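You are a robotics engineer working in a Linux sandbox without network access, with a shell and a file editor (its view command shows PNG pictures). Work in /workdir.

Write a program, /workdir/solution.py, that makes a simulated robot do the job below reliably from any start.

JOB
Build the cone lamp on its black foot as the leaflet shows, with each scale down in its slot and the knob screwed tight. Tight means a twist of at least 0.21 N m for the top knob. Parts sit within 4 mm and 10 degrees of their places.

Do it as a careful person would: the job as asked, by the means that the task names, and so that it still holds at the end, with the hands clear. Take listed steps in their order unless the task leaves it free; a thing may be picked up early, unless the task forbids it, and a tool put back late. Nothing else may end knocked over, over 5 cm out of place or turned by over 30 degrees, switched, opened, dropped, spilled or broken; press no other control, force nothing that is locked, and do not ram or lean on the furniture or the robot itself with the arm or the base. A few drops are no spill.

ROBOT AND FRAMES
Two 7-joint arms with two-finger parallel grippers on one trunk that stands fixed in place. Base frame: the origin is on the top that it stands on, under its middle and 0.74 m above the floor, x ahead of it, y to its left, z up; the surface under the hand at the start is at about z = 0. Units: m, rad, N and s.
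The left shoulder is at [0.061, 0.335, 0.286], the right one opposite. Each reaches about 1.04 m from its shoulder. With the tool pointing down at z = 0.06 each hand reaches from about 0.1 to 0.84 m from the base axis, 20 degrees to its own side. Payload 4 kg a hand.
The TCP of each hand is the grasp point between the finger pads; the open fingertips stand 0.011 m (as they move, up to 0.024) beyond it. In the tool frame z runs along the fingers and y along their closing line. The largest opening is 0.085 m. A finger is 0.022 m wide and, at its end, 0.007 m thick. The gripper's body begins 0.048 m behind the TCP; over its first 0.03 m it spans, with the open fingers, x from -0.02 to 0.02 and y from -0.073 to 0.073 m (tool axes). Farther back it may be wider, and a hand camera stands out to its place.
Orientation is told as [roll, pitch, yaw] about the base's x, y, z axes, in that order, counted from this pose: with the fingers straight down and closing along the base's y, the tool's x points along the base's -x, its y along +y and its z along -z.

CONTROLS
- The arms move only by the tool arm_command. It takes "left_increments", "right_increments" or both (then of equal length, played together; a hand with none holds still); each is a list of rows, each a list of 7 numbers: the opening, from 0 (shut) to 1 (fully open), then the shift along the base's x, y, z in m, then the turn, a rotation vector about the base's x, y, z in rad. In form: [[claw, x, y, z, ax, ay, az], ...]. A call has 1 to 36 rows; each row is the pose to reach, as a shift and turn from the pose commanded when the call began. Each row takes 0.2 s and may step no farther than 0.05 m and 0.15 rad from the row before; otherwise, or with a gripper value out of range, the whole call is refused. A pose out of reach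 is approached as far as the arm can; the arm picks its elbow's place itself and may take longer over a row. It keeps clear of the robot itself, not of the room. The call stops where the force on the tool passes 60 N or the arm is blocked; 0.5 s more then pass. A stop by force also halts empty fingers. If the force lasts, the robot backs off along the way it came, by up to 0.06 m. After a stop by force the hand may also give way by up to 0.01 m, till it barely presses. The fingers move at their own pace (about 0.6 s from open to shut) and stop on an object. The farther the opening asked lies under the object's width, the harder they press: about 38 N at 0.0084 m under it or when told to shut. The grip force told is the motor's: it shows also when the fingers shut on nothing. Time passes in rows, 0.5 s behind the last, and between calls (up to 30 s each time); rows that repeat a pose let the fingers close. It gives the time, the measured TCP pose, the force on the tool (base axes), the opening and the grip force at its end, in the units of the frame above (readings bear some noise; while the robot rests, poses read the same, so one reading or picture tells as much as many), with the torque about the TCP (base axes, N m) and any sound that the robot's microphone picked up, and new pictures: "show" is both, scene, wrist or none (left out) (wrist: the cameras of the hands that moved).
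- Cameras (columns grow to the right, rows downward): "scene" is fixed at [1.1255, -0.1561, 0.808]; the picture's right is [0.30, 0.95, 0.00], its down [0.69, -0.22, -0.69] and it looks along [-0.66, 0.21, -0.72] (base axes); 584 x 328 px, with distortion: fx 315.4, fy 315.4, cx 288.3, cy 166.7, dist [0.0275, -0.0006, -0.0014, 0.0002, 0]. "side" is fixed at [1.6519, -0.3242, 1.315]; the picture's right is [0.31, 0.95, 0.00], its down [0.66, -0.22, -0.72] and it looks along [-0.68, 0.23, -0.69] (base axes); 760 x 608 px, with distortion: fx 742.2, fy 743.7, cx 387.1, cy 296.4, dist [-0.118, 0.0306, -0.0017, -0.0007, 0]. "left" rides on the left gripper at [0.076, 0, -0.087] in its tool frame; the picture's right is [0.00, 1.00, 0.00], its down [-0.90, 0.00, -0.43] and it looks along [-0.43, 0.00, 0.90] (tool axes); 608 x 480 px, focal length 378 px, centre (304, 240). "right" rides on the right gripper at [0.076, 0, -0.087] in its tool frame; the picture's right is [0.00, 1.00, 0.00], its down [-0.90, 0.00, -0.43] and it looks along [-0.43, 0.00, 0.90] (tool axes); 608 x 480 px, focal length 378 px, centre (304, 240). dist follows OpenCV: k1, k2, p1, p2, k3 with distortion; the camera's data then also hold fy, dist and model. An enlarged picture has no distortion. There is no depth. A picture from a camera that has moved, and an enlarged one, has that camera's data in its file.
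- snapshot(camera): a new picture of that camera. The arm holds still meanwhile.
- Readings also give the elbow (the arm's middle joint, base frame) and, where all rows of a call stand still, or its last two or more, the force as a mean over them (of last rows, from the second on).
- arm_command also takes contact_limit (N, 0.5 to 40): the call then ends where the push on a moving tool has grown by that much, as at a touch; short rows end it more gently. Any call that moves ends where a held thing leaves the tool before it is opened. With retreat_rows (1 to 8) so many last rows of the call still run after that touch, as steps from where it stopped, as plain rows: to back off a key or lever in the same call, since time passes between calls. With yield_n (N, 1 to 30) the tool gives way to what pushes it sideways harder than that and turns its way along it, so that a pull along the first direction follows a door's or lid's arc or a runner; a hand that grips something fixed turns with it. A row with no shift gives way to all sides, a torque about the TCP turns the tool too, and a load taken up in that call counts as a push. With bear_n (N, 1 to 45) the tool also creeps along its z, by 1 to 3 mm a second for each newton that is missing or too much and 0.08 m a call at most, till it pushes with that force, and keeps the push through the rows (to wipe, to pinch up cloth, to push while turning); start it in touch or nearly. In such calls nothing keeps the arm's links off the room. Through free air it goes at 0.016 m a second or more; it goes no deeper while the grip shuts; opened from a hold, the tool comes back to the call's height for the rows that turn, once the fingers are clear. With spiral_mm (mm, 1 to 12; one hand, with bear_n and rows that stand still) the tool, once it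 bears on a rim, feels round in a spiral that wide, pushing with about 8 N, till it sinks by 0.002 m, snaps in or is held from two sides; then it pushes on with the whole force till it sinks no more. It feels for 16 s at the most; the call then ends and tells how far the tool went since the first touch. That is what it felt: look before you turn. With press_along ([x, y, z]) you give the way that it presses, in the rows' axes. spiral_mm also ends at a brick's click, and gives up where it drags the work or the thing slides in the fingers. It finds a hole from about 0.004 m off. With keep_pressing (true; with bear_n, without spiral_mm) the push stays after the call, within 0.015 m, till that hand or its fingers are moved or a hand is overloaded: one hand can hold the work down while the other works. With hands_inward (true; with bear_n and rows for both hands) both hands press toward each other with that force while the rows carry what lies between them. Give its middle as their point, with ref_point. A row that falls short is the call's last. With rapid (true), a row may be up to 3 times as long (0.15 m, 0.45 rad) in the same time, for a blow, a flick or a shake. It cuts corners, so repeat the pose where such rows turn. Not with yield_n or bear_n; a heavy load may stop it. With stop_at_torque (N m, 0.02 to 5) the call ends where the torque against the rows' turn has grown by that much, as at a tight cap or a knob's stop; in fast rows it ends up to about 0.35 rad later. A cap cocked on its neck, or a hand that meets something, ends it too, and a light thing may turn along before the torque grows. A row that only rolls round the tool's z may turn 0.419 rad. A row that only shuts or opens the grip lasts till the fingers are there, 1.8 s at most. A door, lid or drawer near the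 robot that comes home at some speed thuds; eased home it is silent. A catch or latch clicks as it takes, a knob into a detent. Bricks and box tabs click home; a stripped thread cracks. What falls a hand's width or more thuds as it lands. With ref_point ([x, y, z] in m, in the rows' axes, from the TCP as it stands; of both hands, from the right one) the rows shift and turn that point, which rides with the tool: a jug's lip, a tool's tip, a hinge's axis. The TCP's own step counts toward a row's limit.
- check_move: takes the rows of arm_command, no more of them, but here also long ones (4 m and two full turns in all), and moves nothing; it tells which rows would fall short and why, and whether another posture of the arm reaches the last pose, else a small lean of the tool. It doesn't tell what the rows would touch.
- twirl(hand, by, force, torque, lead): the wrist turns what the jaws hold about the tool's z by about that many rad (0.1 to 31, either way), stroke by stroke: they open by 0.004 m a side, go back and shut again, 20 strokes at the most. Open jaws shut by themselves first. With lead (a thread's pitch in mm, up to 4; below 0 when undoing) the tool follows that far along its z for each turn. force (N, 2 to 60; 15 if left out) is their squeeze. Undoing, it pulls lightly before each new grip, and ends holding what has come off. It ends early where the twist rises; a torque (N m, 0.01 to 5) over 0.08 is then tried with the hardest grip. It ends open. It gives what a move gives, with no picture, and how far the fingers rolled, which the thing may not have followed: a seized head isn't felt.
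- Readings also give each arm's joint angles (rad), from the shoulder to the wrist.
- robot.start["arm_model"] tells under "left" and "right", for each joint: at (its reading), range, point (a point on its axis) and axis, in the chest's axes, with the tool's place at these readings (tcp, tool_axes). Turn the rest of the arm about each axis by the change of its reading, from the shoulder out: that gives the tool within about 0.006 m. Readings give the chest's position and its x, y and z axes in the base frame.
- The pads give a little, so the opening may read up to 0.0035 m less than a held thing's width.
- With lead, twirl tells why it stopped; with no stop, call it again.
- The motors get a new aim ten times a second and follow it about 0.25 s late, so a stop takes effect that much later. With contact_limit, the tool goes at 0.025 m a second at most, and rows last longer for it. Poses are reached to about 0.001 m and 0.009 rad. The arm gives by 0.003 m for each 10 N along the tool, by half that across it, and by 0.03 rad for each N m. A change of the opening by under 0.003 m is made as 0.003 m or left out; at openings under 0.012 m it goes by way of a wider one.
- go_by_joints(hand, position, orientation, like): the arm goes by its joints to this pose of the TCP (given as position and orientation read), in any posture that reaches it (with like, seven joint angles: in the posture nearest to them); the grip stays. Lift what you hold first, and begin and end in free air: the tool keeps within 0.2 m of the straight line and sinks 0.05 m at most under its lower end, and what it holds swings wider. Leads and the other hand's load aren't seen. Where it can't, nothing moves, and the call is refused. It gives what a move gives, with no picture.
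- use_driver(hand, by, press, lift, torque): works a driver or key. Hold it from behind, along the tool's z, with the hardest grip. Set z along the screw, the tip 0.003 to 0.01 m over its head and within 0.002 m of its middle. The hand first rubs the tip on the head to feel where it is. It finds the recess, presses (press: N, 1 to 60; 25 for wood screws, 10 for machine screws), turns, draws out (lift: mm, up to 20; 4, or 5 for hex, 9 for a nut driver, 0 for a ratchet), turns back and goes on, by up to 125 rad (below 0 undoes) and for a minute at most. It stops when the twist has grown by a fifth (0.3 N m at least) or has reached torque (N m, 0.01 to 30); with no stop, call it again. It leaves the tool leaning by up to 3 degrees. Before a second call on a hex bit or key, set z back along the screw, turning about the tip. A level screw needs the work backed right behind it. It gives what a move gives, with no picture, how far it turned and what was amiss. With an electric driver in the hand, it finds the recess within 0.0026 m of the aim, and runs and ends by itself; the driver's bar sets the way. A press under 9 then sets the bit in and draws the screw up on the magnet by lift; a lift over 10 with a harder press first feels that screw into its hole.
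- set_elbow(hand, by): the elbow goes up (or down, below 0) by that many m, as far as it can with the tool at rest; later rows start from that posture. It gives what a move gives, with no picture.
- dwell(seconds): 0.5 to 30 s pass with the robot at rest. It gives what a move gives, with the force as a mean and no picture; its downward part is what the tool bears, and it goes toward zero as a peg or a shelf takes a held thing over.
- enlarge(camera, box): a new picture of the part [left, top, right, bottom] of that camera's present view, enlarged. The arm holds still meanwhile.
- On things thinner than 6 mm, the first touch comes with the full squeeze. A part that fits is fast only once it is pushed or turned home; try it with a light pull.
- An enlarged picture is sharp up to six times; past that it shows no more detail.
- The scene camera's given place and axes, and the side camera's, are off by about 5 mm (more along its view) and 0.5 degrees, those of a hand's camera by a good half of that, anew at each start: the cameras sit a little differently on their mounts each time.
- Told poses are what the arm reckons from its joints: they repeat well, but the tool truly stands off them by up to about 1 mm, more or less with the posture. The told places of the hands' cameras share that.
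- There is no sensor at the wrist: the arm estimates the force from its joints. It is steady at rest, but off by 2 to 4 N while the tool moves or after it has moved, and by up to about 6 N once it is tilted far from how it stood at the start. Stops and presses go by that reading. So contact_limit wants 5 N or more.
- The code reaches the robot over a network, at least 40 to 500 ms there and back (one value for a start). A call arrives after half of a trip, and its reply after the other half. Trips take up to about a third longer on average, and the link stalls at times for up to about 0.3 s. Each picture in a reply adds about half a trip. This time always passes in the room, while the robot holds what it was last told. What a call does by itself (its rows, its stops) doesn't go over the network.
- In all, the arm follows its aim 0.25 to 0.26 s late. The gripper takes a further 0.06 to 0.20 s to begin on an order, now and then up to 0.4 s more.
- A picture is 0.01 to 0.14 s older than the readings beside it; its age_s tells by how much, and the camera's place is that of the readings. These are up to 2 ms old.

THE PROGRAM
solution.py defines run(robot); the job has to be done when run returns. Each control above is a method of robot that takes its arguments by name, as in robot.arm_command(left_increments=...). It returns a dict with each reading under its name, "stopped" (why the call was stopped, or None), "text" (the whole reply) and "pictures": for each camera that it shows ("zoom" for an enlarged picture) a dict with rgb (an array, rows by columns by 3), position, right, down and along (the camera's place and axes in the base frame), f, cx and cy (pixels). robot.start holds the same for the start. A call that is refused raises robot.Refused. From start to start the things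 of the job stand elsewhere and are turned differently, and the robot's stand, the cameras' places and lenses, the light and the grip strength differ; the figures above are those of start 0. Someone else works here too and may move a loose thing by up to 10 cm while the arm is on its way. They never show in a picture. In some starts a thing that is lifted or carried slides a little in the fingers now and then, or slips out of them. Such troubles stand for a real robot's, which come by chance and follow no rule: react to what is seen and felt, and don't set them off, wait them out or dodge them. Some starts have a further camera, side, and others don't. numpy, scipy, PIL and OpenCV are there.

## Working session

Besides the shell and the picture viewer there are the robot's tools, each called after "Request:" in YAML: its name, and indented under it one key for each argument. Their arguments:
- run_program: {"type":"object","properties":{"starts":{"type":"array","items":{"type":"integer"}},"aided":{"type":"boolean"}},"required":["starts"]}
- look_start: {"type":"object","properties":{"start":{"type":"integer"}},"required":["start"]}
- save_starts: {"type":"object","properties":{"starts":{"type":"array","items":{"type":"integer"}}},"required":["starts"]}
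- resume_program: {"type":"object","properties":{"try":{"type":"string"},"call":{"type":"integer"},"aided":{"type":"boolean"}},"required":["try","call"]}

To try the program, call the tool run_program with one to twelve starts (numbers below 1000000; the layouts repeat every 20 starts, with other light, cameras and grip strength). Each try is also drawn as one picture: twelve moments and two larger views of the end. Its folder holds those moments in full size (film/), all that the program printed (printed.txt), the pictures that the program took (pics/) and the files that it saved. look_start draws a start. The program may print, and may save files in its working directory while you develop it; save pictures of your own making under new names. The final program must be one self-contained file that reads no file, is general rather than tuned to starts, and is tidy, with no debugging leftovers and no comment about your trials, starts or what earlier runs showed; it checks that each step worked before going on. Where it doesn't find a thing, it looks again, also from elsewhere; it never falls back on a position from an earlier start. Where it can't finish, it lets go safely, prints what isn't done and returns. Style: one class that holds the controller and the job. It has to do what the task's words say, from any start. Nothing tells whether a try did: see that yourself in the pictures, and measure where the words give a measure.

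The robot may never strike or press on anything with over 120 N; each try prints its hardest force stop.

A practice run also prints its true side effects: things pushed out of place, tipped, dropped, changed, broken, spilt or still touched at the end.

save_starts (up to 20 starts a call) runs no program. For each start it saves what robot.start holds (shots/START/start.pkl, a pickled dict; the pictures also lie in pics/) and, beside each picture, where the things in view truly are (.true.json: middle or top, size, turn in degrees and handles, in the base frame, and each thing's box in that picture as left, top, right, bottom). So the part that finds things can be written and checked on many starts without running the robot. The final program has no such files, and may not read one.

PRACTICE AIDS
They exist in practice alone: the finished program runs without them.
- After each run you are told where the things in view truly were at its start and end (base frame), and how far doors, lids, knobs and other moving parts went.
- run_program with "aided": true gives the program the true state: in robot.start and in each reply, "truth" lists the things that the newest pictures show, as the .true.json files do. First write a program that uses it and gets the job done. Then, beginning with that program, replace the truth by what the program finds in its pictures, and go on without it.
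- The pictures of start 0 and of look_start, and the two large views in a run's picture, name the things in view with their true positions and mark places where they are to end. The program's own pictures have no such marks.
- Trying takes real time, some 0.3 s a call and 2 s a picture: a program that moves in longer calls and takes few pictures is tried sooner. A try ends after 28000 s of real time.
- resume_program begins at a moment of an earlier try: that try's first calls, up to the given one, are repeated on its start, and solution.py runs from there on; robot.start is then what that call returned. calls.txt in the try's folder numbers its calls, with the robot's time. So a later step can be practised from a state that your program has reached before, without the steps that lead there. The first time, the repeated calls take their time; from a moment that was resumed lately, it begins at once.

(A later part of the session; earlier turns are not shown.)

```bash
cd /workdir && sed -n 1,420p src/e_job.py
```

```text
# ---------------------------------------------------------------- the controller and the job

WIDEST, PLAY, SAFE_HEIGHT = 85 * MM, 11 * MM, 0.25
OVERVIEWS = [(0, 0.33, 0.22, 170), (0, 0.56, 0.05, 140), (1, 0.66, -0.16, -170)]
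SECOND_VIEWS = [(1, 0.47, -0.15, -135), (0, 0.42, 0.12, 135), (0, 0.62, 0.2, 180), (1, 0.68, 0.0, -150)]
POST_VIEWS = [(135, -25, 0.52), (50, -25, 0.42), (135, -30, 0.39), (215, -30, 0.39), (270, -15, 0.39)]
MISSES = [(0, 0), (0, 0), (1.3, 0), (-1.3, 0), (0, 1.3), (0, -1.3)]
TOO_COSTLY, TWIST = 40, 0.35
RESTING = (0.01, 0.01, 0.005, 0.07, 0.07, 0.2)


class Lamp:
    """The controller and the job. A step that fails raises RuntimeError."""

    def __init__(self, robot):
        self.robot, self.readings = robot, dict(robot.start)
        self.hands = [Record(name=name, side=side, shoulder=np.array([0.0605, side * 0.3354, 0.2857]),
                             mount=pose(), opening=WIDEST, load=None, hold=None, grips=None)
                      for name, side in zip(HANDS, (1, -1))]
        for hand in self.hands:
            hand.aim, hand.trust = self.tcp(hand), 1
        self.things, self.kit, self.chance = [], pose(), np.random.default_rng(0)

    # ------------------------------------------------------------ moving

    def call(self, control, **arguments):
        reply = getattr(self.robot, control)(**arguments)
        self.readings.update(reply)
        for hand in self.hands:
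            if hand.load:
                hand.load.T = self.tcp(hand) @ hand.hold
        return reply

    def tcp(self, hand):
        T = pose(*self.readings[f"{hand.name}_position"])
        T[:3, :3] = Rotation.from_euler("xyz", self.readings[f"{hand.name}_orientation"]).as_matrix()
        return T @ tool()

    def width(self, hand):
        return self.readings[f"{hand.name}_opening"]

    def joints(self, hand):
        return self.readings[f"{hand.name}_joint angles"]

    def move(self, hand, poses, **options):
        """Plays poses and tells whether they ran to their end.

        Rows count from the commanded pose, which no reading tells: it is tracked here, and drawn
        toward the readings after moves through free air.
        """
        poses = np.concatenate([line(a, b, 0.041, 0.125) for a, b in zip([hand.aim, *poses], poses)])
        for chunk in np.array_split(poses, len(poses) // (37 if options else 17) + 1):
            turns = Rotation.from_matrix(chunk[:, :3, :3] @ hand.aim[:3, :3].T).as_rotvec()
            rows = np.c_[np.full(len(chunk), hand.opening / WIDEST), chunk[:, :3, 3] - hand.aim[:3, 3], turns]
            reply = self.call("arm_command", **{f"{hand.name}_increments": rows.tolist()}, **options)
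            miss = twist(inv(chunk[-1]) @ self.tcp(hand))
            if hand.load and ("left the tool" in (reply["stopped"] or "")
                              or self.width(hand) < hand.grips.width - 6 * MM):
                self.lose(hand)
            if reply["stopped"] or "bear_n" in options or norm(miss[:3]) > 8 * MM:
                hand.aim, hand.trust = self.tcp(hand), 1
                return False
            hand.trust = min(hand.trust + (not options), 8)
            hand.aim = chunk[-1] @ pose(*(miss * (not options) / hand.trust))
        return True

    def lose(self, hand):
        """Notes that the load has slipped out, and where it has most likely come to rest."""
        part, hand.load, hand.aim, hand.trust = hand.load, None, self.tcp(hand), 1
        below = [home for home in (part.origin, part.target) if home and norm((home.T - part.T)[:2, 3]) < 0.02]
        part.T = below[0].T if below else pose(z=MAT_TOP - carry(part.T, part.shape.cloud)[:, 2].min()) @ part.T
        part.seat = self.foot if below and below[0].seat is self.foot else None
        raise RuntimeError(f"the {part.shape.name} slipped out of the fingers")

    def feel(self, hand, goal, limit=8, step=4 * MM):
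        """Goes straight to a pose unless something is touched on the way."""
        start, trust, way = hand.aim, hand.trust, goal[:3, 3] - hand.aim[:3, 3]
        arrived = self.move(hand, line(start, goal, step, 0.03), contact_limit=limit)
        if not arrived and "row's line" in (self.readings["stopped"] or ""):
            part = (hand.aim[:3, 3] - start[:3, 3]) @ way / max(way @ way, 1e-9)
            hand.aim, hand.trust = between(start, goal, part), trust
        return arrived

    def glide(self, hand, goal):
        """Goes slowly and straight to a pose nearby."""
        if not self.move(hand, line(hand.aim, goal, 0.012, 0.05)):
            raise RuntimeError(f"the {hand.name} hand was stopped on its way")

    def set_fingers(self, hand, opening):
        hand.opening, aim, trust = float(np.clip(opening, 0, WIDEST)), hand.aim, hand.trust
        if self.move(hand, np.array([aim, aim])):
            hand.aim, hand.trust = aim, trust

    def travel(self, hand, goal, opening=None):
        """Goes to a pose through free air: straight if it is near, else over everything."""
        for other in self.hands:
            if other is not hand or (not hand.load and abs(self.joints(hand)[2]) > 0.8):
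                self.park(other)
        self.go(hand, goal, opening)

    def park(self, hand):
        """Takes a hand out of the way, and sets its elbow upright if that has swung aside."""
        home = pose(0.42, hand.side * 0.42, 0.4) @ tool(hand.side * 170 * DEG)
        if norm(home[:3, 3] - hand.aim[:3, 3]) > 0.03:
            self.go(hand, home)
        if abs(self.joints(hand)[2]) > 0.4:
            with contextlib.suppress(self.robot.Refused):
                self.call("go_by_joints", hand=hand.name, position=list(self.readings[f"{hand.name}_position"]),
                          orientation=list(self.readings[f"{hand.name}_orientation"]), like=ELBOW_UP)
                hand.aim, hand.trust = self.tcp(hand), 1

    def go(self, hand, goal, opening=None):
        start, tree = hand.aim, self.obstacles(hand.load)
        opening = hand.opening if opening is None else opening
        balls = [self.balls(hand, width) for width in (hand.opening, opening)]
        direct = np.concatenate([[start], line(start, goal, 0.015, 0.06)])
        efforts = self.effort(hand, direct, np.vstack(balls), tree)
        if len(direct) < 9 and efforts.max() <= min(efforts[[0, -1]].max(), 4) + 0.5:
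            legs = [(direct[1:], opening)]
        else:
            first, last = (self.risen(hand, T, b, tree) for T, b in zip((start, goal), balls))
            legs = [(line(start, first, 0.03), hand.opening),
                    (np.concatenate([sweep(hand.shoulder, first, last), line(last, goal, 0.025)]), opening)]
        for poses, hand.opening in legs:
            if not self.move(hand, poses):
                raise RuntimeError(f"the {hand.name} hand was stopped on its way")

    def risen(self, hand, T, balls, tree):
        """The pose over T in which the hand and its load pass over everything."""
        outward = unit(np.r_[T[:2, 3] - hand.shoulder[:2], 0])
        choices = []
        for angle, shift in itertools.product((0, 10, -10, 20, 30, 40), (0, -0.05, 0.05)):
            top = pose(*(T[:3, 3] + shift * outward), *(np.cross(outward, (0, 0, 1)) * angle * DEG))
            top[:3, :3] = top[:3, :3] @ T[:3, :3]
            top[2, 3] += max(SAFE_HEIGHT - (carry(top, balls[:, :3])[:, 2] - balls[:, 3]).min(), 0)
            efforts = self.effort(hand, line(T, top, 0.015, 0.06), balls, tree)
            choices.append((np.minimum(efforts, 100).sum() / 3 + abs(angle) / 20 + abs(shift) * 10, top))
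        return min(choices, key=lambda choice: choice[0])[1]

    # ------------------------------------------------------------ room

    def floor(self, points):
        on_mat = (np.abs(carry(inv(self.kit), points)[..., :2]) < (0.42, 0.172)).all(-1)
        return MAT_TOP * on_mat

    def obstacles(self, without=None, scene=None):
        clouds = [carry(thing.T, thing.shape.cloud) for thing in scene or self.things if thing is not without]
        return cKDTree(np.concatenate([np.zeros((1, 3)), *clouds]), balanced_tree=False, compact_nodes=False)

    @staticmethod
    def balls(hand, opening):
        if not hand.load:
            return hand_balls(opening)
        points = carry(hand.hold, thinned(hand.load.shape.cloud, 8 * MM))
        return np.vstack([hand_balls(hand.grips.width), np.c_[points, np.tile([0, 6 * MM], (len(points), 1))]])

    def effort(self, hand, tools, balls, tree):
        """For each tool pose, a cost for straining the arm and for coming close to things."""
        cost = strain(hand.shoulder, tools)
        tools = tools[np.isfinite(cost)]
        centres = np.concatenate([carry(tools, balls[:, :3]), arm_points(hand.shoulder, tools)], 1)
        balls = np.vstack([balls, ARM_BALLS])
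        gaps = centres[..., 2] - self.floor(centres)
        for size in np.unique(balls[:, 3] + balls[:, 4]):
            alike = balls[:, 3] + balls[:, 4] == size
            gaps[:, alike] = np.minimum(gaps[:, alike], tree.query(centres[:, alike], distance_upper_bound=size)[0])
        cost[np.isfinite(cost)] += crowding(gaps - balls[:, 3], balls[:, 4])
        return cost

    def plans(self, part, goals, rise, grips=None, scene=None):
        """For each goal, the cheapest way to take a part and bring it down there from rise above."""
        grips = grips or part.shape.grips
        grasps, balls = part.T @ grips.tools, hand_balls(grips.width + PLAY)
        everything, others, there = self.obstacles(None, scene), self.obstacles(part, scene), self.obstacles(part)
        lifts = [(0, 0, 0.045)]
        if not part.seat:
            lifts += [-0.075 * unit(grasps[:, :3, 2] * (1, 1, 0)) + (0, 0, 0.012),
                      0.06 * unit((0, 0, 0.2) - grasps[:, :3, 2]), 0.055 * unit(part.T[:3, 2] + (0, 0, 1.2))]
        lifts = [np.broadcast_to(lift, (len(grasps), 3)) for lift in lifts]
        ways = np.array([[k * lift + (0, 0, up) for k, up in ((0, 0), (0.3, 0), (0.6, 0), (1, 0), (1, 0.03), (1, 0.06))]
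                         for lift in lifts])
        load = carry(part.T, thinned(part.shape.cloud, 8 * MM))
        gaps = others.query(load + ways[:, 1:, :, None], distance_upper_bound=5 * MM)[0].min((1, 3))
        scraping = np.where(gaps < 2 * MM, 20, gaps < 5 * MM) * (not part.seat) + np.sign(range(len(lifts)))[:, None]
        best = [Record(cost=np.inf) for _ in goals]
        for hand in self.hands:
            taking = self.effort(hand, pose(*np.moveaxis(ways[:, :4], -1, 0)) @ grasps, balls, everything).max(1)
            taking += scraping + grips.costs + 0.1 * np.abs(posture(hand.shoulder, grasps)[:, 0])
            fit = np.argsort(taking.min(0))[:50]
            tools = pose(z=np.array([0, 0.5, 1]) * rise)[:, None, None] @ goals[:, None] @ grips.tools[fit]
            totals = self.effort(hand, tools, balls, there).max(0) + taking.min(0)[fit]
            totals += 0.1 * np.abs(posture(hand.shoulder, tools[0])[..., 3:] - (0, 1.2, 0)).sum(-1)
            for k, row in enumerate(totals):
                grip = fit[row.argmin()]
                if row.min() < best[k].cost:
                    best[k] = Record(cost=row.min(), hand=hand, grips=grips, grip=grips.tools[grip], index=k,
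                                     lift=lifts[taking[:, grip].argmin()][grip])
        return best

    def plan(self, *arguments, **options):
        return min(self.plans(*arguments, **options), key=lambda plan: plan.cost)

    def free_places(self, part):
        """Upright poses on the mat, well away from everything and from the shade to come."""
        spots = self.kit @ spread(x=(0.22, 0.02), y=(0.12, 0.02))
        crowd = cKDTree(self.obstacles(part, [*self.things, Record(shape=SHADE, T=self.foot.T)]).data[::3, :2])
        far = np.min([length(spots[:, :2, 3] - hand.shoulder[:2]) for hand in self.hands], 0)
        worth = np.minimum(crowd.query(spots[:, :2, 3])[0], 0.12) - 0.5 * np.maximum(far - 0.58, 0)
        best = spots[np.argsort(-worth)[:3], None] @ pose(z=MAT_TOP, rz=np.arange(12) * 30 * DEG)
        return best.reshape(-1, 4, 4)

    # ------------------------------------------------------------ looking

    def look(self, hand, *things, margin=12 * MM):
        """A picture from a hand's camera: all of it, or enlarged round some things."""
        if things:
            eye = Record(T=self.tcp(hand) @ CAMERA @ hand.mount, f=378.0, centre=np.array([304, 240]))
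            pixels = project(eye, np.concatenate([carry(thing.T, thing.shape.cloud) for thing in things]))
            border = margin * resolution(eye, things[0].T)
            low = np.clip(pixels.min(0) - border, 0, (508, 400))
            high = np.clip(pixels.max(0) + border, low + (100, 80), (608, 480))
            picture = self.call("enlarge", camera=hand.name, box=[int(v) for v in (*low, *high)])["pictures"]["zoom"]
        else:
            picture = self.call("snapshot", camera=hand.name)["pictures"][hand.name]
        told = pose(*picture["position"])
        told[:3, :3] = Rotation.from_matrix(np.c_[picture["right"], picture["down"], picture["along"]]).as_matrix()
        return Record(rgb=picture["rgb"], hand=hand, told=told, T=told @ hand.mount, f=picture["f"], slopes={},
                      centre=np.array([picture["cx"], picture["cy"]]) - 0.5,
                      root=cv2.GaussianBlur(np.sqrt(picture["rgb"].astype(np.float32) + 8), (0, 0), 0.8),
                      fingers=carry(self.tcp(hand), finger_faces(self.width(hand))))

    def station(self, hand, x, y, z, yaw, tilt=-25):
        """Puts a hand's camera at a place; with this tilt it looks straight down."""
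        T = tool(yaw * DEG, tilt * DEG)
        self.travel(hand, pose(*((x, y, z) - (T @ CAMERA)[:3, 3])) @ T, WIDEST)

    def overviews(self, stations):
        views = []
        for index, x, y, yaw in stations:
            self.station(self.hands[index], x, y, 0.52, yaw)
            views.append(self.look(self.hands[index]))
        return views

    def screens(self, *without):
        return faces_of(self.others(*without))

    def others(self, *without):
        return [thing for thing in self.things if not any(thing is w for w in without)]

    def add(self, shape, T, seat=None):
        self.things.append(Record(shape=shape, T=T, seat=seat, origin=None, target=None,
                                  slots=np.array(getattr(shape, "slots", []))))
        return self.things[-1]

    def seated_on(self, base):
        return [thing for thing in self.things if thing.seat is base]

    def shift(self, base, change):
        """Notes that a thing has moved, and all that sits on it."""
        base.T = change @ base.T
        for thing in self.seated_on(base):
            self.shift(thing, change)

    def calibrate(self, hand):
        """Looks down the post from several sides, to find it and how the camera sits on the hand."""
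        views = []
        for yaw, tilt, height in POST_VIEWS:
            self.station(hand, *self.foot.T[:2, 3], height, hand.side * yaw, tilt)
            views.append(self.look(hand, self.foot))
        post, unknowns = self.foot.T, np.zeros(10)
        for reach, turn in ((0.012, 30 * DEG), (0.002, 0)):
            sightings = []
            for view, (shape, height, step) in itertools.product(views, ((FOOT_RIM, 0.0245, 1.5 * MM),
                                                                         (POST_TIP, HEX_TOP, 0.4 * MM))):
                view.T, tip = view.told @ hand.mount, shape is POST_TIP
                guesses = post @ spread(x=(reach, step), y=(reach, step), rz=(turn * tip, 10 * DEG))
                fit = locate(shape, post, [view], guesses, (0.01, 0.01, 0.01, 1e-4, 1e-4, 0.1 if tip else 1e-4), step)
                if fit.share > 0.4:
                    sightings.append(Record(seen=inv(view.T) @ fit.T @ pose(z=height), told=view.told, height=height,
                                            tip=tip, yaw=heading(inv(self.foot.T) @ fit.T)))
            if min(sum(s.tip == tip for s in sightings) for tip in (True, False)) < 3:
                raise RuntimeError("the post doesn't show clearly")
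            unknowns[9] = np.angle(sum(np.exp(6j * s.yaw) for s in sightings if s.tip)) / 6
            unknowns = least_squares(self.post_errors, unknowns, x_scale=1e-3, loss="soft_l1", args=(sightings,)).x
            hand.mount, post = pose(*unknowns[:6]), self.foot.T @ pose(*unknowns[6:9], rz=unknowns[9])
        self.foot.T = pose(*post[:2, 3], rz=heading(post))

    def post_errors(self, unknowns, sightings):
        mount, post = pose(*unknowns[:6]), self.foot.T @ pose(*unknowns[6:9], rz=unknowns[9])
        errors = [*(unknowns[:3] / (4 * MM)), *(unknowns[3:6] / 0.007), unknowns[8] / (0.3 * MM)]
        for s in sightings:
            due = inv(s.told @ mount) @ post @ pose(z=s.height)
            a, b = due[:3, 3], s.seen[:3, 3]
            errors += [*((unit(a) - unit(b)) * norm(a) / (0.2 * MM)),
                       wrap(6 * heading(inv(s.seen) @ due)) / 0.024 if s.tip else (norm(a) - norm(b)) / (0.5 * MM)]
        return errors

    def find(self, shape, views, level, give, without=None):
        """Searches the views for a shape, and new ones from elsewhere if they don't show it."""
        for stations in ([], SECOND_VIEWS[:2], SECOND_VIEWS[2:]):
            views += self.overviews(stations)
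            fit = detect(shape, views, level, give, self.screens(without))
            if merit(fit) > (0.52 if hasattr(shape, "grips") else 0.4):
                break
        if merit(fit) < 0.4:
            raise RuntimeError(f"the {shape.name} was not found")
        return fit.T

    def survey(self):
        """Finds the foot, the racks with their scales, and the loose parts."""
        self.things = []
        for hand in self.hands:
            self.park(hand)
        views = self.overviews(OVERVIEWS)
        rim = self.find(FOOT_RIM, views, MAT_TOP, (0.01, 0.01, 1e-3, 1e-4, 1e-4, 1e-4))
        self.foot = self.add(FOOT, pose(*rim[:2, 3]))
        for hand in self.hands[::-1]:
            self.calibrate(hand)
            self.station(hand, *self.foot.T[:2, 3], 0.52, hand.side * 135)
            views.append(self.look(hand))
        for view in views:
            view.T = view.told @ view.hand.mount
        self.racks, self.scales, give = [], [], (0.01, 0.01, 1e-3, 0.003, 0.003, 0.1)
        for shape, kind in zip(RACKS, SCALES):
            T = self.find(shape, views, RACK_TOP, give)
            T = max((refine(shape, T @ pose(y=y), views, give, 4 * MM, self.screens()) for y in (0, -0.1, 0.1)),
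                    key=merit).T
            self.racks.append(self.add(shape.board, pose(*T[:2, 3], RACK_TOP, rz=heading(T))))
            self.scales.append([self.add(kind, self.racks[-1].T @ slot, self.racks[-1]) for slot in shape.slots])
        along = unit(self.racks[0].T[:3, 3] - self.racks[1].T[:3, 3])
        self.kit = pose(*(self.racks[0].T[:2, 3] + self.racks[1].T[:2, 3]) / 2, rz=np.arctan2(along[1], along[0]))
        self.add(LEAFLET, self.kit)
        *self.rings, self.sleeve, self.knob = (self.add(shape, self.find(shape, views, MAT_TOP / 2, RESTING))
                                               for shape in (*RINGS, SLEEVE, KNOB))

    def inspect(self, hand, part):
        """Looks closely at a part, and tells whether it is about where it should be."""
        views, screens = [self.look(hand, part)], self.screens(part)
        if part.seat:
            fit = locate(part.shape, part.T, views, part.T @ spread(x=(4 * MM, MM), y=(4 * MM, MM)),
                         (0.003, 0.003, 0.0007, 0.02, 0.04, 0.03), MM, screens)
        else:
            guesses = spread(x=(6 * MM, 1.5 * MM), y=(6 * MM, 1.5 * MM), z=(6 * MM, 3 * MM)) @ part.T
            fit = locate(part.shape, part.T, views, guesses, RESTING, 1.5 * MM, screens)
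        if merit(fit) < 0.35:
            return False
        part.T = fit.T
        if part.seat and hasattr(part.seat.shape, "kind") and lean(fit.T) < 2 * DEG:
            slot = inv(part.seat.T) @ fit.T
            part.seat.slots[self.slot_of(part)] = pose(*slot[:2, 3], rz=heading(slot))
        return True

    @staticmethod
    def slot_of(scale):
        return length((scale.seat.T @ scale.seat.slots - scale.T)[:, :3, 3]).argmin()

    def look_down(self, thing, height):
        """A whole picture from over a thing, taken with a free hand."""
        hand = min(self.hands, key=lambda hand: bool(hand.load) + norm(thing.T[:2, 3] - hand.shoulder[:2]))
        x, y = thing.T[:2, 3] - hand.shoulder[:2]
        spot = hand.shoulder[:2] + unit(np.array([x, y])) * np.clip(np.hypot(x, y), 0.33, 0.65)
        self.station(hand, *spot, height, np.arctan2(-y, -x) / DEG)
        return self.look(hand)

    def look_round(self, point):
        """Whole pictures of a point from four sides, as slanted as a hand can reach."""
        views, tree = [], self.obstacles()
        tilt, aside, distance = np.array(list(itertools.product((10, 0, -10, -20), (0.2, -0.2, 0.6), (0.4, 0.32)))).T
        for yaw in heading(self.kit) + np.arange(4) * np.pi / 2:
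            eyes = tool(yaw + aside, tilt * DEG) @ CAMERA
            eyes[:, :3, 3] = point - distance[:, None] * eyes[:, :3, 2]
            tools, liking = eyes @ inv(CAMERA), tilt / 8 - 3 * np.abs(aside) + 10 * distance
            costs = np.array([self.effort(hand, tools, hand_balls(WIDEST), tree) - liking for hand in self.hands])
            index, best = np.unravel_index(costs.argmin(), costs.shape)
            if costs.min() < TOO_COSTLY:
                self.travel(self.hands[index], tools[best], WIDEST)
                views.append(self.look(self.hands[index]))
        return views

    def search(self, part):
        """Finds a part that is not where it was: on the thing that it sat on, at rest on the table, or fallen."""
        if part.seat and self.follow(part.seat):
            return
        part.seat = None
        if hasattr(part.shape, "rests"):
            with contextlib.suppress(RuntimeError):
                part.T = self.find(part.shape, [self.look_down(part, 0.42)], MAT_TOP / 2, RESTING, part)
                return
        self.hunt(part)

    def hunt(self, part):
        """Finds a part that may lie any way; a scale that has fallen into a slot sits there."""
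        perches = [part.T, *(home.T for home in (part.origin, part.target) if home)]
        views, best = self.look_round(np.r_[part.T[:2, 3], 0.06]), NO_FIT
        for reach, stations in ((0.06, []), (0.06, []), (0.12, OVERVIEWS), (0.2, SECOND_VIEWS)):
            views += self.overviews(stations)
            best = max(best, tumbled(part.shape, views, perches, reach, self.others(part), self.chance), key=weight)
            if weight(best) > (0.34 if stations or reach > 0.1 else 0.44):
                break
        if weight(best) < 0.3:
            raise RuntimeError(f"the {part.shape.name} was not found")
        part.T = best.T
        for base, slot in self.homes(part):
            if self.sits(part.T, base.T @ slot):
                part.T, part.seat = base.T @ slot, base

    @staticmethod
    def sits(T, place):
        error = twist(inv(place) @ T)
        return norm(error[:3]) < 3 * MM and norm(error[3:]) < 6 * DEG

    def follow(self, stand):
        """Finds the foot or a rack anew, with all that sits on it, and tells whether it has moved."""
        while stand.seat:
            stand = stand.seat
        members = [stand, *self.seated_on(stand)]
        members += [scale for member in members[1:] for scale in self.seated_on(member)]
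        whole = join(*(moved(inv(stand.T) @ member.T, member.shape) for member in members), name=stand.shape.name)
```

```bash
cd /workdir && sed -n 420,872p src/e_job.py
```

```text
        whole = join(*(moved(inv(stand.T) @ member.T, member.shape) for member in members), name=stand.shape.name)
        guesses = stand.T @ spread(x=(0.11, 5 * MM), y=(0.11, 5 * MM), rz=(0.5, 0.05))
        fit = locate(whole, stand.T, [self.look_down(stand, 0.52)], guesses, (0.01, 0.01, 1e-4, 1e-4, 1e-4, 0.05),
                     4 * MM, self.screens(*members))
        if merit(fit) < 0.35:
            raise RuntimeError(f"the {stand.shape.name} was not found")
        change = inv(stand.T) @ fit.T
        self.shift(stand, fit.T @ inv(stand.T))
        return norm(change[:2, 3]) + 0.1 * abs(heading(change)) > 3 * MM

    def check_lamp(self, hand, *things, turn=0.0):
        """Finds the lamp's axis by its topmost part, and that part's yaw if it may have turned."""
        top = [self.foot, *self.seated_on(self.foot)][-1]
        view, scales = self.look(hand, top, *things, margin=8 * MM), self.seated_on(top)
        if hasattr(top.shape, "slots"):
            heads = (moved(top.slots[self.slot_of(scale)], HEAD) for scale in scales)
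            shape = join(top.shape, *heads, name=top.shape.name)
        else:
            tip = moved(inv(top.T) @ self.foot.T, POST_TIP)
            shape = join(FOOT_RIM if top is self.foot else top.shape, tip, name=top.shape.name)
        guesses = top.T @ spread(x=(3 * MM, MM), y=(3 * MM, MM), rz=(turn, 0.02))
        fit = locate(shape, top.T, [view], guesses, (0.002, 0.002, 0.0004, 0.002, 0.002, turn / 2 + 0.004), MM,
                     self.screens(top))
        if merit(fit) < 0.18:
            return None
        self.shift(self.foot, pose(*(fit.T - top.T)[:2, 3]))
        self.shift(top, pose(*fit.T[:3, 3], rz=heading(fit.T)) @ inv(top.T) if top.seat else pose())
        return view

    def measure_hold(self, hand, view):
        """Finds how the load sits in the fingers now."""
        part, tcp = hand.load, self.tcp(hand)
        pads = pose(z=fingertip(hand.grips.width) - 6 * MM)
        shape, T, screens = moved(inv(pads) @ hand.hold, part.shape), tcp @ pads, self.screens(part)
        kept = refine(shape, T, [view], (0.0005, 0.0007, 0.0005, 0.01, 0.02, 0.01), 1.5 * MM, screens)
        sunk = pose(z=np.array([0, -8, -16]) * MM)[:, None] @ T
        guesses = (sunk @ spread(x=(6 * MM, MM), z=(6 * MM, 2 * MM), ry=(0.3, 0.03))).reshape(-1, 4, 4)
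        slid = locate(shape, T, [view], guesses, (0.003, 0.001, 0.003, 0.02, 0.1, 0.02), MM, screens)
        fit = slid if slid.share > kept.share + 0.12 else kept
        if merit(fit) < 0.3:
            raise RuntimeError(f"the {part.shape.name} doesn't show in the fingers")
        hand.hold = inv(tcp) @ fit.T @ inv(pads) @ hand.hold
        part.T = tcp @ hand.hold

    # ------------------------------------------------------------ handling

    def take(self, part, goals, rise, grips=None):
        """Picks a part up in a way that suits one of the goals, and gives that plan."""
        for _ in range(6):
            plan = self.plan(part, goals, rise, grips)
            if plan.cost > TOO_COSTLY:
                self.search(part)
                raise RuntimeError(f"there is no way to bring the {part.shape.name} to its place")
            hand, lift, expected = plan.hand, pose(*plan.lift), part.T
            self.travel(hand, lift @ part.T @ plan.grip, plan.grips.width + PLAY)
            if not self.inspect(hand, part):
                self.search(part)
            elif norm(part.T[:3, 3] - expected[:3, 3]) < 8 * MM and lean(inv(expected) @ part.T) < 0.1:
                if self.grasp(hand, part, plan.grips, plan.grip, lift):
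                    self.feel(hand, pose(*(0.27 * plan.lift)) @ hand.aim, 30)
                    self.glide(hand, lift @ part.origin.T @ plan.grip)
                    return plan
        raise RuntimeError(f"the {part.shape.name} could not be taken")

    def grasp(self, hand, part, grips, grip, lift):
        """Goes in and shuts the fingers; draws back if the part is not between them."""
        goal = part.T @ grip
        self.glide(hand, lift @ goal)
        self.feel(hand, goal)
        if norm(self.tcp(hand)[:3, 3] - goal[:3, 3]) < 4 * MM:
            self.set_fingers(hand, grips.width - 10 * MM)
            if -4.5 * MM < self.width(hand) - grips.width < 2 * MM:
                hand.load, hand.hold, hand.grips = part, inv(self.tcp(hand)) @ part.T, grips
                part.origin, part.target, part.seat = Record(T=part.T, seat=part.seat), None, None
                return True
        self.set_fingers(hand, grips.width + PLAY)
        self.glide(hand, lift @ goal)
        return False

    def release(self, hand, seat):
        """Eases off, lets go and draws back."""
        self.feel(hand, pose(z=self.tcp(hand)[2, 3] - hand.aim[2, 3]) @ hand.aim, 30)
        hand.load.seat, hand.load = seat, None
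        self.set_fingers(hand, hand.grips.width + PLAY)
        self.feel(hand, pose(z=15 * MM) @ hand.aim, 15)
        self.glide(hand, pose(z=0.035) @ hand.aim)

    def lower(self, hand, goal, entry):
        """Brings the load down through a mouth that it meets at entry above its goal.

        Where it binds, the hand follows the way it is pushed aside. Tells whether it is home.
        """
        final, height = goal @ inv(hand.hold), entry
        self.glide(hand, pose(z=entry + 3 * MM) @ final)
        for depth, step in ((entry - 7 * MM, 1.5 * MM), (3 * MM, 4 * MM), (-2.5 * MM, 1.5 * MM)):
            stalls = 0
            while height > depth + 1.5 * MM:
                self.feel(hand, pose(z=depth) @ final, 9, step)
                before, height = height, hand.load.T[2, 3] - goal[2, 3]
                if height < max(depth, 0.5 * MM) + 1.8 * MM:
                    break
                stalls += height > before - 0.5 * MM
                if stalls > 2 or height > entry - 0.5 * MM:
                    return False
                final = pose(*(self.tcp(hand) - hand.aim)[:2, 3]) @ final
        return True

    def hover(self, hand, base, place, rise):
        """Holds the load over its place, with both freshly measured, and gives that place's pose."""
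        for _ in range(3):
            over = pose(z=rise) @ base.T @ place @ inv(hand.hold)
            if base is self.foot:
                back, side = -unit(over[:3, 0] * (1, 1, 0)), over[:3, 1]
                over = min((pose(*(0.08 * (back + k * side))) @ over for k in (1, -1)),
                           key=lambda T: strain(hand.shoulder, T))
            self.travel(hand, over)
            if base.seat or base is self.foot:
                view = self.check_lamp(hand, hand.load)
            else:
                view = self.look(hand, hand.load)
            if view:
                self.measure_hold(hand, self.look(hand, hand.load) if base is self.foot else view)
                tools = pose(z=np.array([0, rise])) @ base.T @ place @ inv(hand.hold)
                if self.effort(hand, tools, hand_balls(hand.grips.width), self.obstacles(hand.load)).max() > TOO_COSTLY:
                    raise RuntimeError(f"the {hand.load.shape.name} has slid too far in the fingers")
                self.glide(hand, tools[1])
                hand.load.target = Record(T=base.T @ place, seat=base)
                return base.T @ place
            self.follow(base)
        raise RuntimeError("the lamp doesn't show clearly")

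    def put(self, hand, base, place, entry, rise):
        """Fits the load to a place on a thing and lets go; after a miss it looks again and aims aside."""
        part = hand.load
        for aside in MISSES:
            goal = self.hover(hand, base, place, rise)
            if self.lower(hand, pose(*(goal[:3, :2] @ aside * MM)) @ goal, entry):
                self.release(hand, base)
                part.T = pose(z=part.T[2, 3] - goal[2, 3]) @ goal
                return
            self.feel(hand, pose(z=goal[2, 3] + rise - part.T[2, 3]) @ hand.aim, 30)
        raise RuntimeError(f"the {part.shape.name} doesn't go in")

    def ease(self, hand, goals):
        """For each goal, the cost of bringing the load down there as it is held, and of letting go."""
        tools = pose(z=np.array([0, 0.02]))[:, None] @ goals @ inv(hand.hold)
        return self.effort(hand, tools, hand_balls(hand.grips.width + PLAY), self.obstacles(hand.load)).max(0)

    def set_down(self, hand, places):
        """Stands the load on the table, in the best of some places."""
        costs = self.ease(hand, places)
        if costs.min() > TOO_COSTLY:
            return self.lay_down(hand)
        goal = places[costs.argmin()]
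        self.travel(hand, pose(z=0.03) @ goal @ inv(hand.hold))
        self.measure_hold(hand, self.look(hand, hand.load))
        self.glide(hand, pose(z=0.012) @ goal @ inv(hand.hold))
        self.feel(hand, pose(z=-3 * MM) @ goal @ inv(hand.hold), 7, 1.5 * MM)
        self.release(hand, None)

    def lay_down(self, hand):
        """Lowers the load on to a free piece of the mat however it is held, and lets go."""
        part = hand.load
        overs = pose(*(self.free_places(part)[::12] - part.T)[:, :2, 3].T) @ hand.aim
        overs[:, 2, 3] += MAT_TOP + 0.03 - carry(part.T, part.shape.cloud)[:, 2].min()
        overs = (pose(z=np.arange(6) * 0.03)[:, None] @ overs).reshape(-1, 4, 4)
        over = overs[np.argmin(self.ease(hand, overs @ hand.hold) + 100 * overs[:, 2, 3])]
        self.travel(hand, over)
        self.feel(hand, pose(z=-0.06) @ over)
        self.release(hand, None)

    def vacant(self, base):
        return np.delete(base.slots, [self.slot_of(scale) for scale in self.seated_on(base)], axis=0)

    def homes(self, part):
        """The vacant slots for a scale, in the racks and in its ring, each with the thing that has it."""
        rings = [ring for ring, kind in zip(self.rings, SCALES) if kind is part.shape]
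        return [(base, slot) for base in (*self.racks, *rings) if rings for slot in self.vacant(base)]

    def stow(self, hand):
        """Frees a hand: a scale goes into a vacant slot, in a rack if it can, and anything else on to the table."""
        part, homes = hand.load, self.homes(hand.load)
        if not homes:
            return self.set_down(hand, np.array([part.origin.T, *self.free_places(part)]))
        costs = self.ease(hand, np.array([base.T @ slot for base, slot in homes]))
        if costs.min() > TOO_COSTLY:
            return self.lay_down(hand)
        self.put(hand, *homes[np.argmin(costs + [8 * bool(base.seat) for base, _ in homes])], TAB, 0.02)

    def set_aside(self, part):
        """Stands a part upright on a free piece of the mat; one that is upside down changes hands."""
        places = self.free_places(part)
        barred = self.plan(part, places, 0.03).cost > TOO_COSTLY
        if barred and hasattr(part.shape, "touches"):
            self.drag(part, places)
        elif barred and hasattr(part.shape, "makeshifts"):
            self.set_down(self.hand_over(part), places)
        else:
            self.set_down(self.take(part, places, 0.03).hand, places)

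    def drag(self, part, places):
        """Draws a ring with the shut fingertips to where it can be taken."""
        start, others, choices = part.T, self.obstacles(part), []
        load = carry(start, thinned(part.shape.cloud, 8 * MM))
        for facing in pose(*start[:3, 3], rz=np.arange(18) * 20 * DEG):
            way = facing[:3, 0]
            if others.query(load + np.outer((0.02, 0.035, 0.05), way)[:, None])[0].min() > 4 * MM:
                part.T = pose(*(0.05 * way)) @ start
                onward = self.plan(part, places, 0.03).cost
                shifts = np.outer(way, (0, 0, 0.025, 0.05, 0.05)) + np.outer((0, 0, 0.02), (1, 0, 0, 0, 1))
                paths = pose(*shifts)[:, None] @ facing @ part.shape.touches
                for hand in self.hands:
                    costs = onward + self.effort(hand, paths, hand_balls(0), others).max(0)
                    choices.append(Record(cost=costs.min(), hand=hand, path=paths[:, costs.argmin()], end=part.T))
        part.T, best = start, min(choices, key=lambda choice: choice.cost, default=Record(cost=np.inf))
        if best.cost > TOO_COSTLY:
            self.search(part)
            raise RuntimeError(f"there is no way to take the {part.shape.name}")
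        self.travel(best.hand, best.path[0], 0)
        if not self.feel(best.hand, pose(z=-0.01) @ best.path[1], 7, 2 * MM):
            self.glide(best.hand, best.end @ inv(start) @ best.hand.aim)
            part.T = best.end
        self.glide(best.hand, pose(z=0.02) @ best.hand.aim)
        self.search(part)

    def makeshift(self, part):
        """The kind of makeshift by which a part is best taken, with the room for the other hand in its costs."""
        grips, kinds = part.shape.passing_grips, []
        for kind in part.shape.makeshifts:
            room = np.min([clash(kind.tools, kind.width + PLAY, T, grips.width + PLAY) for T in grips.tools], 0)
            kinds.append(Record(tools=kind.tools, width=kind.width, costs=kind.costs + room))
        return min(kinds, key=lambda kind: self.plan(part, part.T[None], 0.03, kind).cost)

    def meeting(self, giver, taker):
        """The giver's pose and the taker's grip with which the load passes best from hand to hand."""
        grips, tree = giver.load.shape.passing_grips, self.obstacles(giver.load)
        poses = pose(0.42, 0, 0.42) @ any_way(self.chance, 4000)
        giving, taking = poses[:, None] @ inv(giver.hold), poses[:, None] @ grips.tools
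        costs = grips.costs + clash(grips.tools, grips.width + PLAY, inv(giver.hold), giver.grips.width + PLAY)
        for hand, tools, width in ((giver, giving, giver.grips.width), (taker, taking, grips.width)):
            costs = costs + self.effort(hand, tools, hand_balls(width), tree) + 4 * tools[..., 1:3, 2] @ (hand.side, 0.5)
            costs += strain(hand.shoulder, tools @ pose(z=-0.11))
        if costs.min() > TOO_COSTLY:
            raise RuntimeError(f"the hands can't pass the {giver.load.shape.name} to each other")
        best, grip = np.unravel_index(costs.argmin(), costs.shape)
        return giving[best, 0], grips.tools[grip]

    def hand_over(self, part):
        """Takes a part by a makeshift and passes it to the other hand, which it gives."""
        plan = self.take(part, part.T[None], 0.03, self.makeshift(part))
        giver, taker = sorted(self.hands, key=lambda hand: hand is not plan.hand)
        giving, grip = self.meeting(giver, taker)
        self.travel(giver, giving)
        with contextlib.suppress(RuntimeError):
            self.measure_hold(giver, self.look(giver, part))
        grips, origin = part.shape.passing_grips, part.origin
        for distance in (0.11, 0.045):
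            lift = pose(*(-distance * (part.T @ grip)[:3, 2]))
            self.go(taker, lift @ part.T @ grip, grips.width + PLAY)
            if not self.inspect(taker, part):
                raise RuntimeError(f"the {part.shape.name} doesn't show in the fingers")
            giver.hold = inv(self.tcp(giver)) @ part.T
        if not self.grasp(taker, part, grips, grip, lift):
            raise RuntimeError(f"the {part.shape.name} could not be handed over")
        giver.load, part.origin = None, origin
        self.set_fingers(giver, giver.grips.width + PLAY)
        self.glide(giver, giver.aim @ pose(z=-0.11))
        return taker

    def recover(self):
        """Empties the hands."""
        for hand in self.hands:
            with contextlib.suppress(RuntimeError):
                if hand.load:
                    self.stow(hand)
            if hand.load:
                self.lay_down(hand)

    def attempt(self, step, *arguments):
        """Runs a step, and begins it anew where it went wrong."""
        for tries_left in range(4, -1, -1):
            try:
                self.recover()
                return step(*arguments)
            except (RuntimeError, self.robot.Refused) as trouble:
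                if not tries_left:
                    raise
                print(f"Trying again: {trouble}.")

    # ------------------------------------------------------------ the steps of the leaflet

    def make_reachable(self, part, goals, rise, limit=TOO_COSTLY, scene=None):
        for bound in (limit, limit, TOO_COSTLY):
            if self.plan(part, goals, rise, scene=scene).cost < bound:
                return
            self.set_aside(part)

    def thread(self, part):
        """Puts the sleeve or a ring on the post, down to what is there already."""
        height = FOOT_TOP + sum(below.shape.height for below in self.seated_on(self.foot) if below is not part)
        places = pose(z=height, rz=np.arange(30, 390, 60 if part.shape.fold else 15) * DEG)
        if part.shape is SLEEVE:
            places = np.concatenate([places, places @ pose(z=SLEEVE.height, rx=np.pi)])
        if part.seat is not self.foot:
            rise = POST_TOP + 0.014 - height
            self.make_reachable(part, self.foot.T @ places, rise)
            plan = self.take(part, self.foot.T @ places, rise)
            self.put(plan.hand, self.foot, places[plan.index], HEX_TOP - height, rise)
        part.T = pose(*self.foot.T[:2, 3], height, rz=heading(part.T))
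        self.things.sort(key=lambda thing: thing is part)
        hand = self.nearest_hand(part)
        self.set_fingers(hand, WIDEST)
        if not self.check_lamp(hand, turn=0.1 * bool(part.shape.fold)):
            part.seat = None
            raise RuntimeError(f"the {part.shape.name} doesn't show on the post")

    def nearest_hand(self, thing):
        return min(self.hands, key=lambda hand: norm((hand.aim - thing.T)[:3, 3]))

    def clear_round_foot(self):
        """Moves the loose parts to which the scales would bar the way."""
        goals = self.foot.T @ pose(z=POST_TOP, rz=np.arange(12) * 30 * DEG)
        later = [thing for thing in self.things if thing is not self.sleeve and thing is not self.rings[0]]
        for part in (*self.rings[1:], self.knob):
            self.make_reachable(part, goals, 0.01, 5, [*later, Record(shape=SHADE, T=self.foot.T)])

    def insert_scale(self, ring, scales):
        """Brings the next scale to a slot of its ring; one that can't go there is put into a better place first."""
        waiting, slots = [scale for scale in scales if scale.seat is not ring], self.vacant(ring)
        for scale in waiting:
            if not scale.seat:
                return self.retrieve(scale)
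        if not waiting:
            return
        costs = np.minimum([[plan.cost for plan in self.plans(scale, ring.T @ slots, 0.02)] for scale in waiting], 100)
        k, slot = min(zip(*linear_sum_assignment(costs)), key=lambda pair: costs[pair])
        scale = waiting[k]
        if costs[k, slot] > TOO_COSTLY:
            return self.move_up(scale, ring.T @ slots[slot])
        hand = self.take(scale, ring.T @ slots[[slot]], 0.02).hand
        self.put(hand, ring, slots[slot], TAB, 0.02)
        self.set_fingers(hand, WIDEST)
        if not self.confirm(scale, self.check_lamp(hand, scale, turn=0.08) or self.look(hand, scale)):
            raise RuntimeError(f"a {scale.shape.name} doesn't sit in its slot")

    def move_up(self, scale, goal):
        """Puts a scale into a rack's slot from which it can be brought to its goal."""
        homes = [(base, slot) for base, slot in self.homes(scale) if not base.seat]
        if not homes:
            raise RuntimeError(f"there is no way to bring the {scale.shape.name} to its place")
        places = np.array([rack.T @ slot for rack, slot in homes])
        onward = [self.plan(Record(shape=scale.shape, T=T, seat=scale.seat), goal[None], 0.02).cost for T in places]
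        best = np.argmin(np.add(onward, [plan.cost for plan in self.plans(scale, places, 0.02)]))
        self.put(self.take(scale, places[[best]], 0.02).hand, *homes[best], TAB, 0.02)

    def retrieve(self, scale):
        """Finds a fallen scale and puts it into a vacant slot; where its head is out of reach it changes hands."""
        self.hunt(scale)
        if not scale.seat:
            goals, grips = np.array([base.T @ slot for base, slot in self.homes(scale)]), scale.shape.steep_grips
            by_head = self.plan(scale, goals, 0.02, grips).cost < TOO_COSTLY
            self.stow(self.take(scale, goals, 0.02, grips).hand if by_head else self.hand_over(scale))

    def confirm(self, scale, view):
        """Tells whether a scale shows down in its slot; if it doesn't, it counts as loose."""
        slot = scale.seat.T @ scale.seat.slots[self.slot_of(scale)]
        fit = refine(scale.shape, slot, [view], (0.001, 0.001, 0.003, 0.03, 0.05, 0.03), 2 * MM, self.screens(scale))
        scale.T = fit.T
        if merit(fit) < 0.3 or not self.sits(fit.T, slot):
            scale.seat = None
        return bool(scale.seat)

    def review(self, ring):
        """Looks at a full ring from above, and tells whether all its scales sit in their slots."""
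        hand, scales = self.nearest_hand(ring), self.seated_on(ring)
        self.station(hand, *ring.T[:2, 3], 0.42, hand.side * 135)
        if not self.check_lamp(hand, turn=0.08):
            self.follow(ring)
        view = self.look(hand, *scales)
        return all([self.confirm(scale, view) for scale in scales])

    def fill(self, tier):
        """Brings scales to a ring until all its slots are seen to hold one."""
        ring, scales = self.rings[tier], self.scales[tier]
        for _ in range(3 * len(scales) + 3):
            if len(self.vacant(ring)):
                self.attempt(self.insert_scale, ring, scales)
            elif self.attempt(self.review, ring):
                return
        raise RuntimeError(f"not all {scales[0].shape.name}s sit in their slots")

    def set_knob(self):
        """Slips the knob over the stud, down to where the thread begins."""
        places, rise = pose(z=THREAD_TOP, rz=np.arange(16) * 22.5 * DEG), POST_TOP + 0.014 - THREAD_TOP
        self.make_reachable(self.knob, self.foot.T @ places, rise)
        plan = self.take(self.knob, self.foot.T @ places, rise)
        hand = plan.hand
        for _ in range(4):
            final = self.hover(hand, self.foot, places[plan.index], rise) @ inv(hand.hold)
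            self.glide(hand, pose(z=rise - 0.011) @ final)
            self.feel(hand, pose(z=-2 * MM) @ final, 7, 2 * MM)
            if self.knob.T[2, 3] > THREAD_TOP + 3 * MM:
                self.move(hand, np.array([hand.aim] * 3), bear_n=8, spiral_mm=3, press_along=[0, 0, -1])
            if self.knob.T[2, 3] < THREAD_TOP + 3 * MM:
                return self.release(hand, self.foot)
            self.feel(hand, pose(z=rise) @ final, 30)
        raise RuntimeError("the knob doesn't go over the stud")

    def tighten_knob(self):
        """Turns the knob down until it is seen on its seat and has taken the twist."""
        grips, tight = KNOB.turning_grips, False
        for _ in range(8):
            self.knob.T = pose(*self.knob.T[:3, 3], rz=heading(self.knob.T))
            plan = self.plan(self.knob, self.knob.T[None], 0.03, grips)
            hand, grip = plan.hand, pose(rz=heading(self.knob.T)) @ plan.grip
            self.travel(hand, pose(z=0.03) @ self.knob.T @ plan.grip, grips.width + PLAY)
            if not self.inspect(hand, self.knob):
                self.follow(self.foot)
                continue
            if tight and self.knob.T[2, 3] < HEX_TOP + 2 * MM:
                return
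            self.glide(hand, pose(*self.knob.T[:3, 3]) @ grip)
            reply = self.call("twirl", hand=hand.name, by=25, torque=TWIST, lead=1)
            tight = "torque asked for" in (reply["stopped"] or "")
            hand.aim, hand.trust, hand.opening = self.tcp(hand), 1, max(self.width(hand), grips.width + PLAY)
            self.knob.T[2, 3] = max(hand.aim[2, 3] - grip[2, 3], HEX_TOP)
            self.glide(hand, pose(z=0.03) @ hand.aim @ pose(rz=-0.2 * hand.side * self.joints(hand)[6]))
        raise RuntimeError("the knob is not tight")

    def build(self):
        """Does the job; where it can't go on, it lets go and tells what is left."""
        steps = [("finding the parts", partial(self.attempt, self.survey)),
                 ("making room", partial(self.attempt, self.clear_round_foot)),
                 ("the sleeve", lambda: self.attempt(self.thread, self.sleeve))]
        for tier, (plate, kind) in enumerate(zip(RINGS, SCALES)):
            steps += [(f"the {plate.name}", lambda tier=tier: self.attempt(self.thread, self.rings[tier])),
                      (f"the {kind.name}s", partial(self.fill, tier))]
        steps += [("the knob", partial(self.attempt, self.set_knob)),
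                  ("tightening the knob", partial(self.attempt, self.tighten_knob))]
        try:
            while steps:
                steps[0][1]()
                steps.pop(0)
            print("The lamp is built and the knob is tight.")
        except (RuntimeError, self.robot.Refused) as trouble:
            print(f"Stopping: {trouble}. Not done: {', '.join(name for name, _ in steps)}.")
        self.withdraw()

    def withdraw(self):
        """Leaves both hands empty and clear of everything."""
        for step in (self.recover, *(partial(self.park, hand) for hand in self.hands)):
            with contextlib.suppress(RuntimeError, self.robot.Refused):
                step()
```

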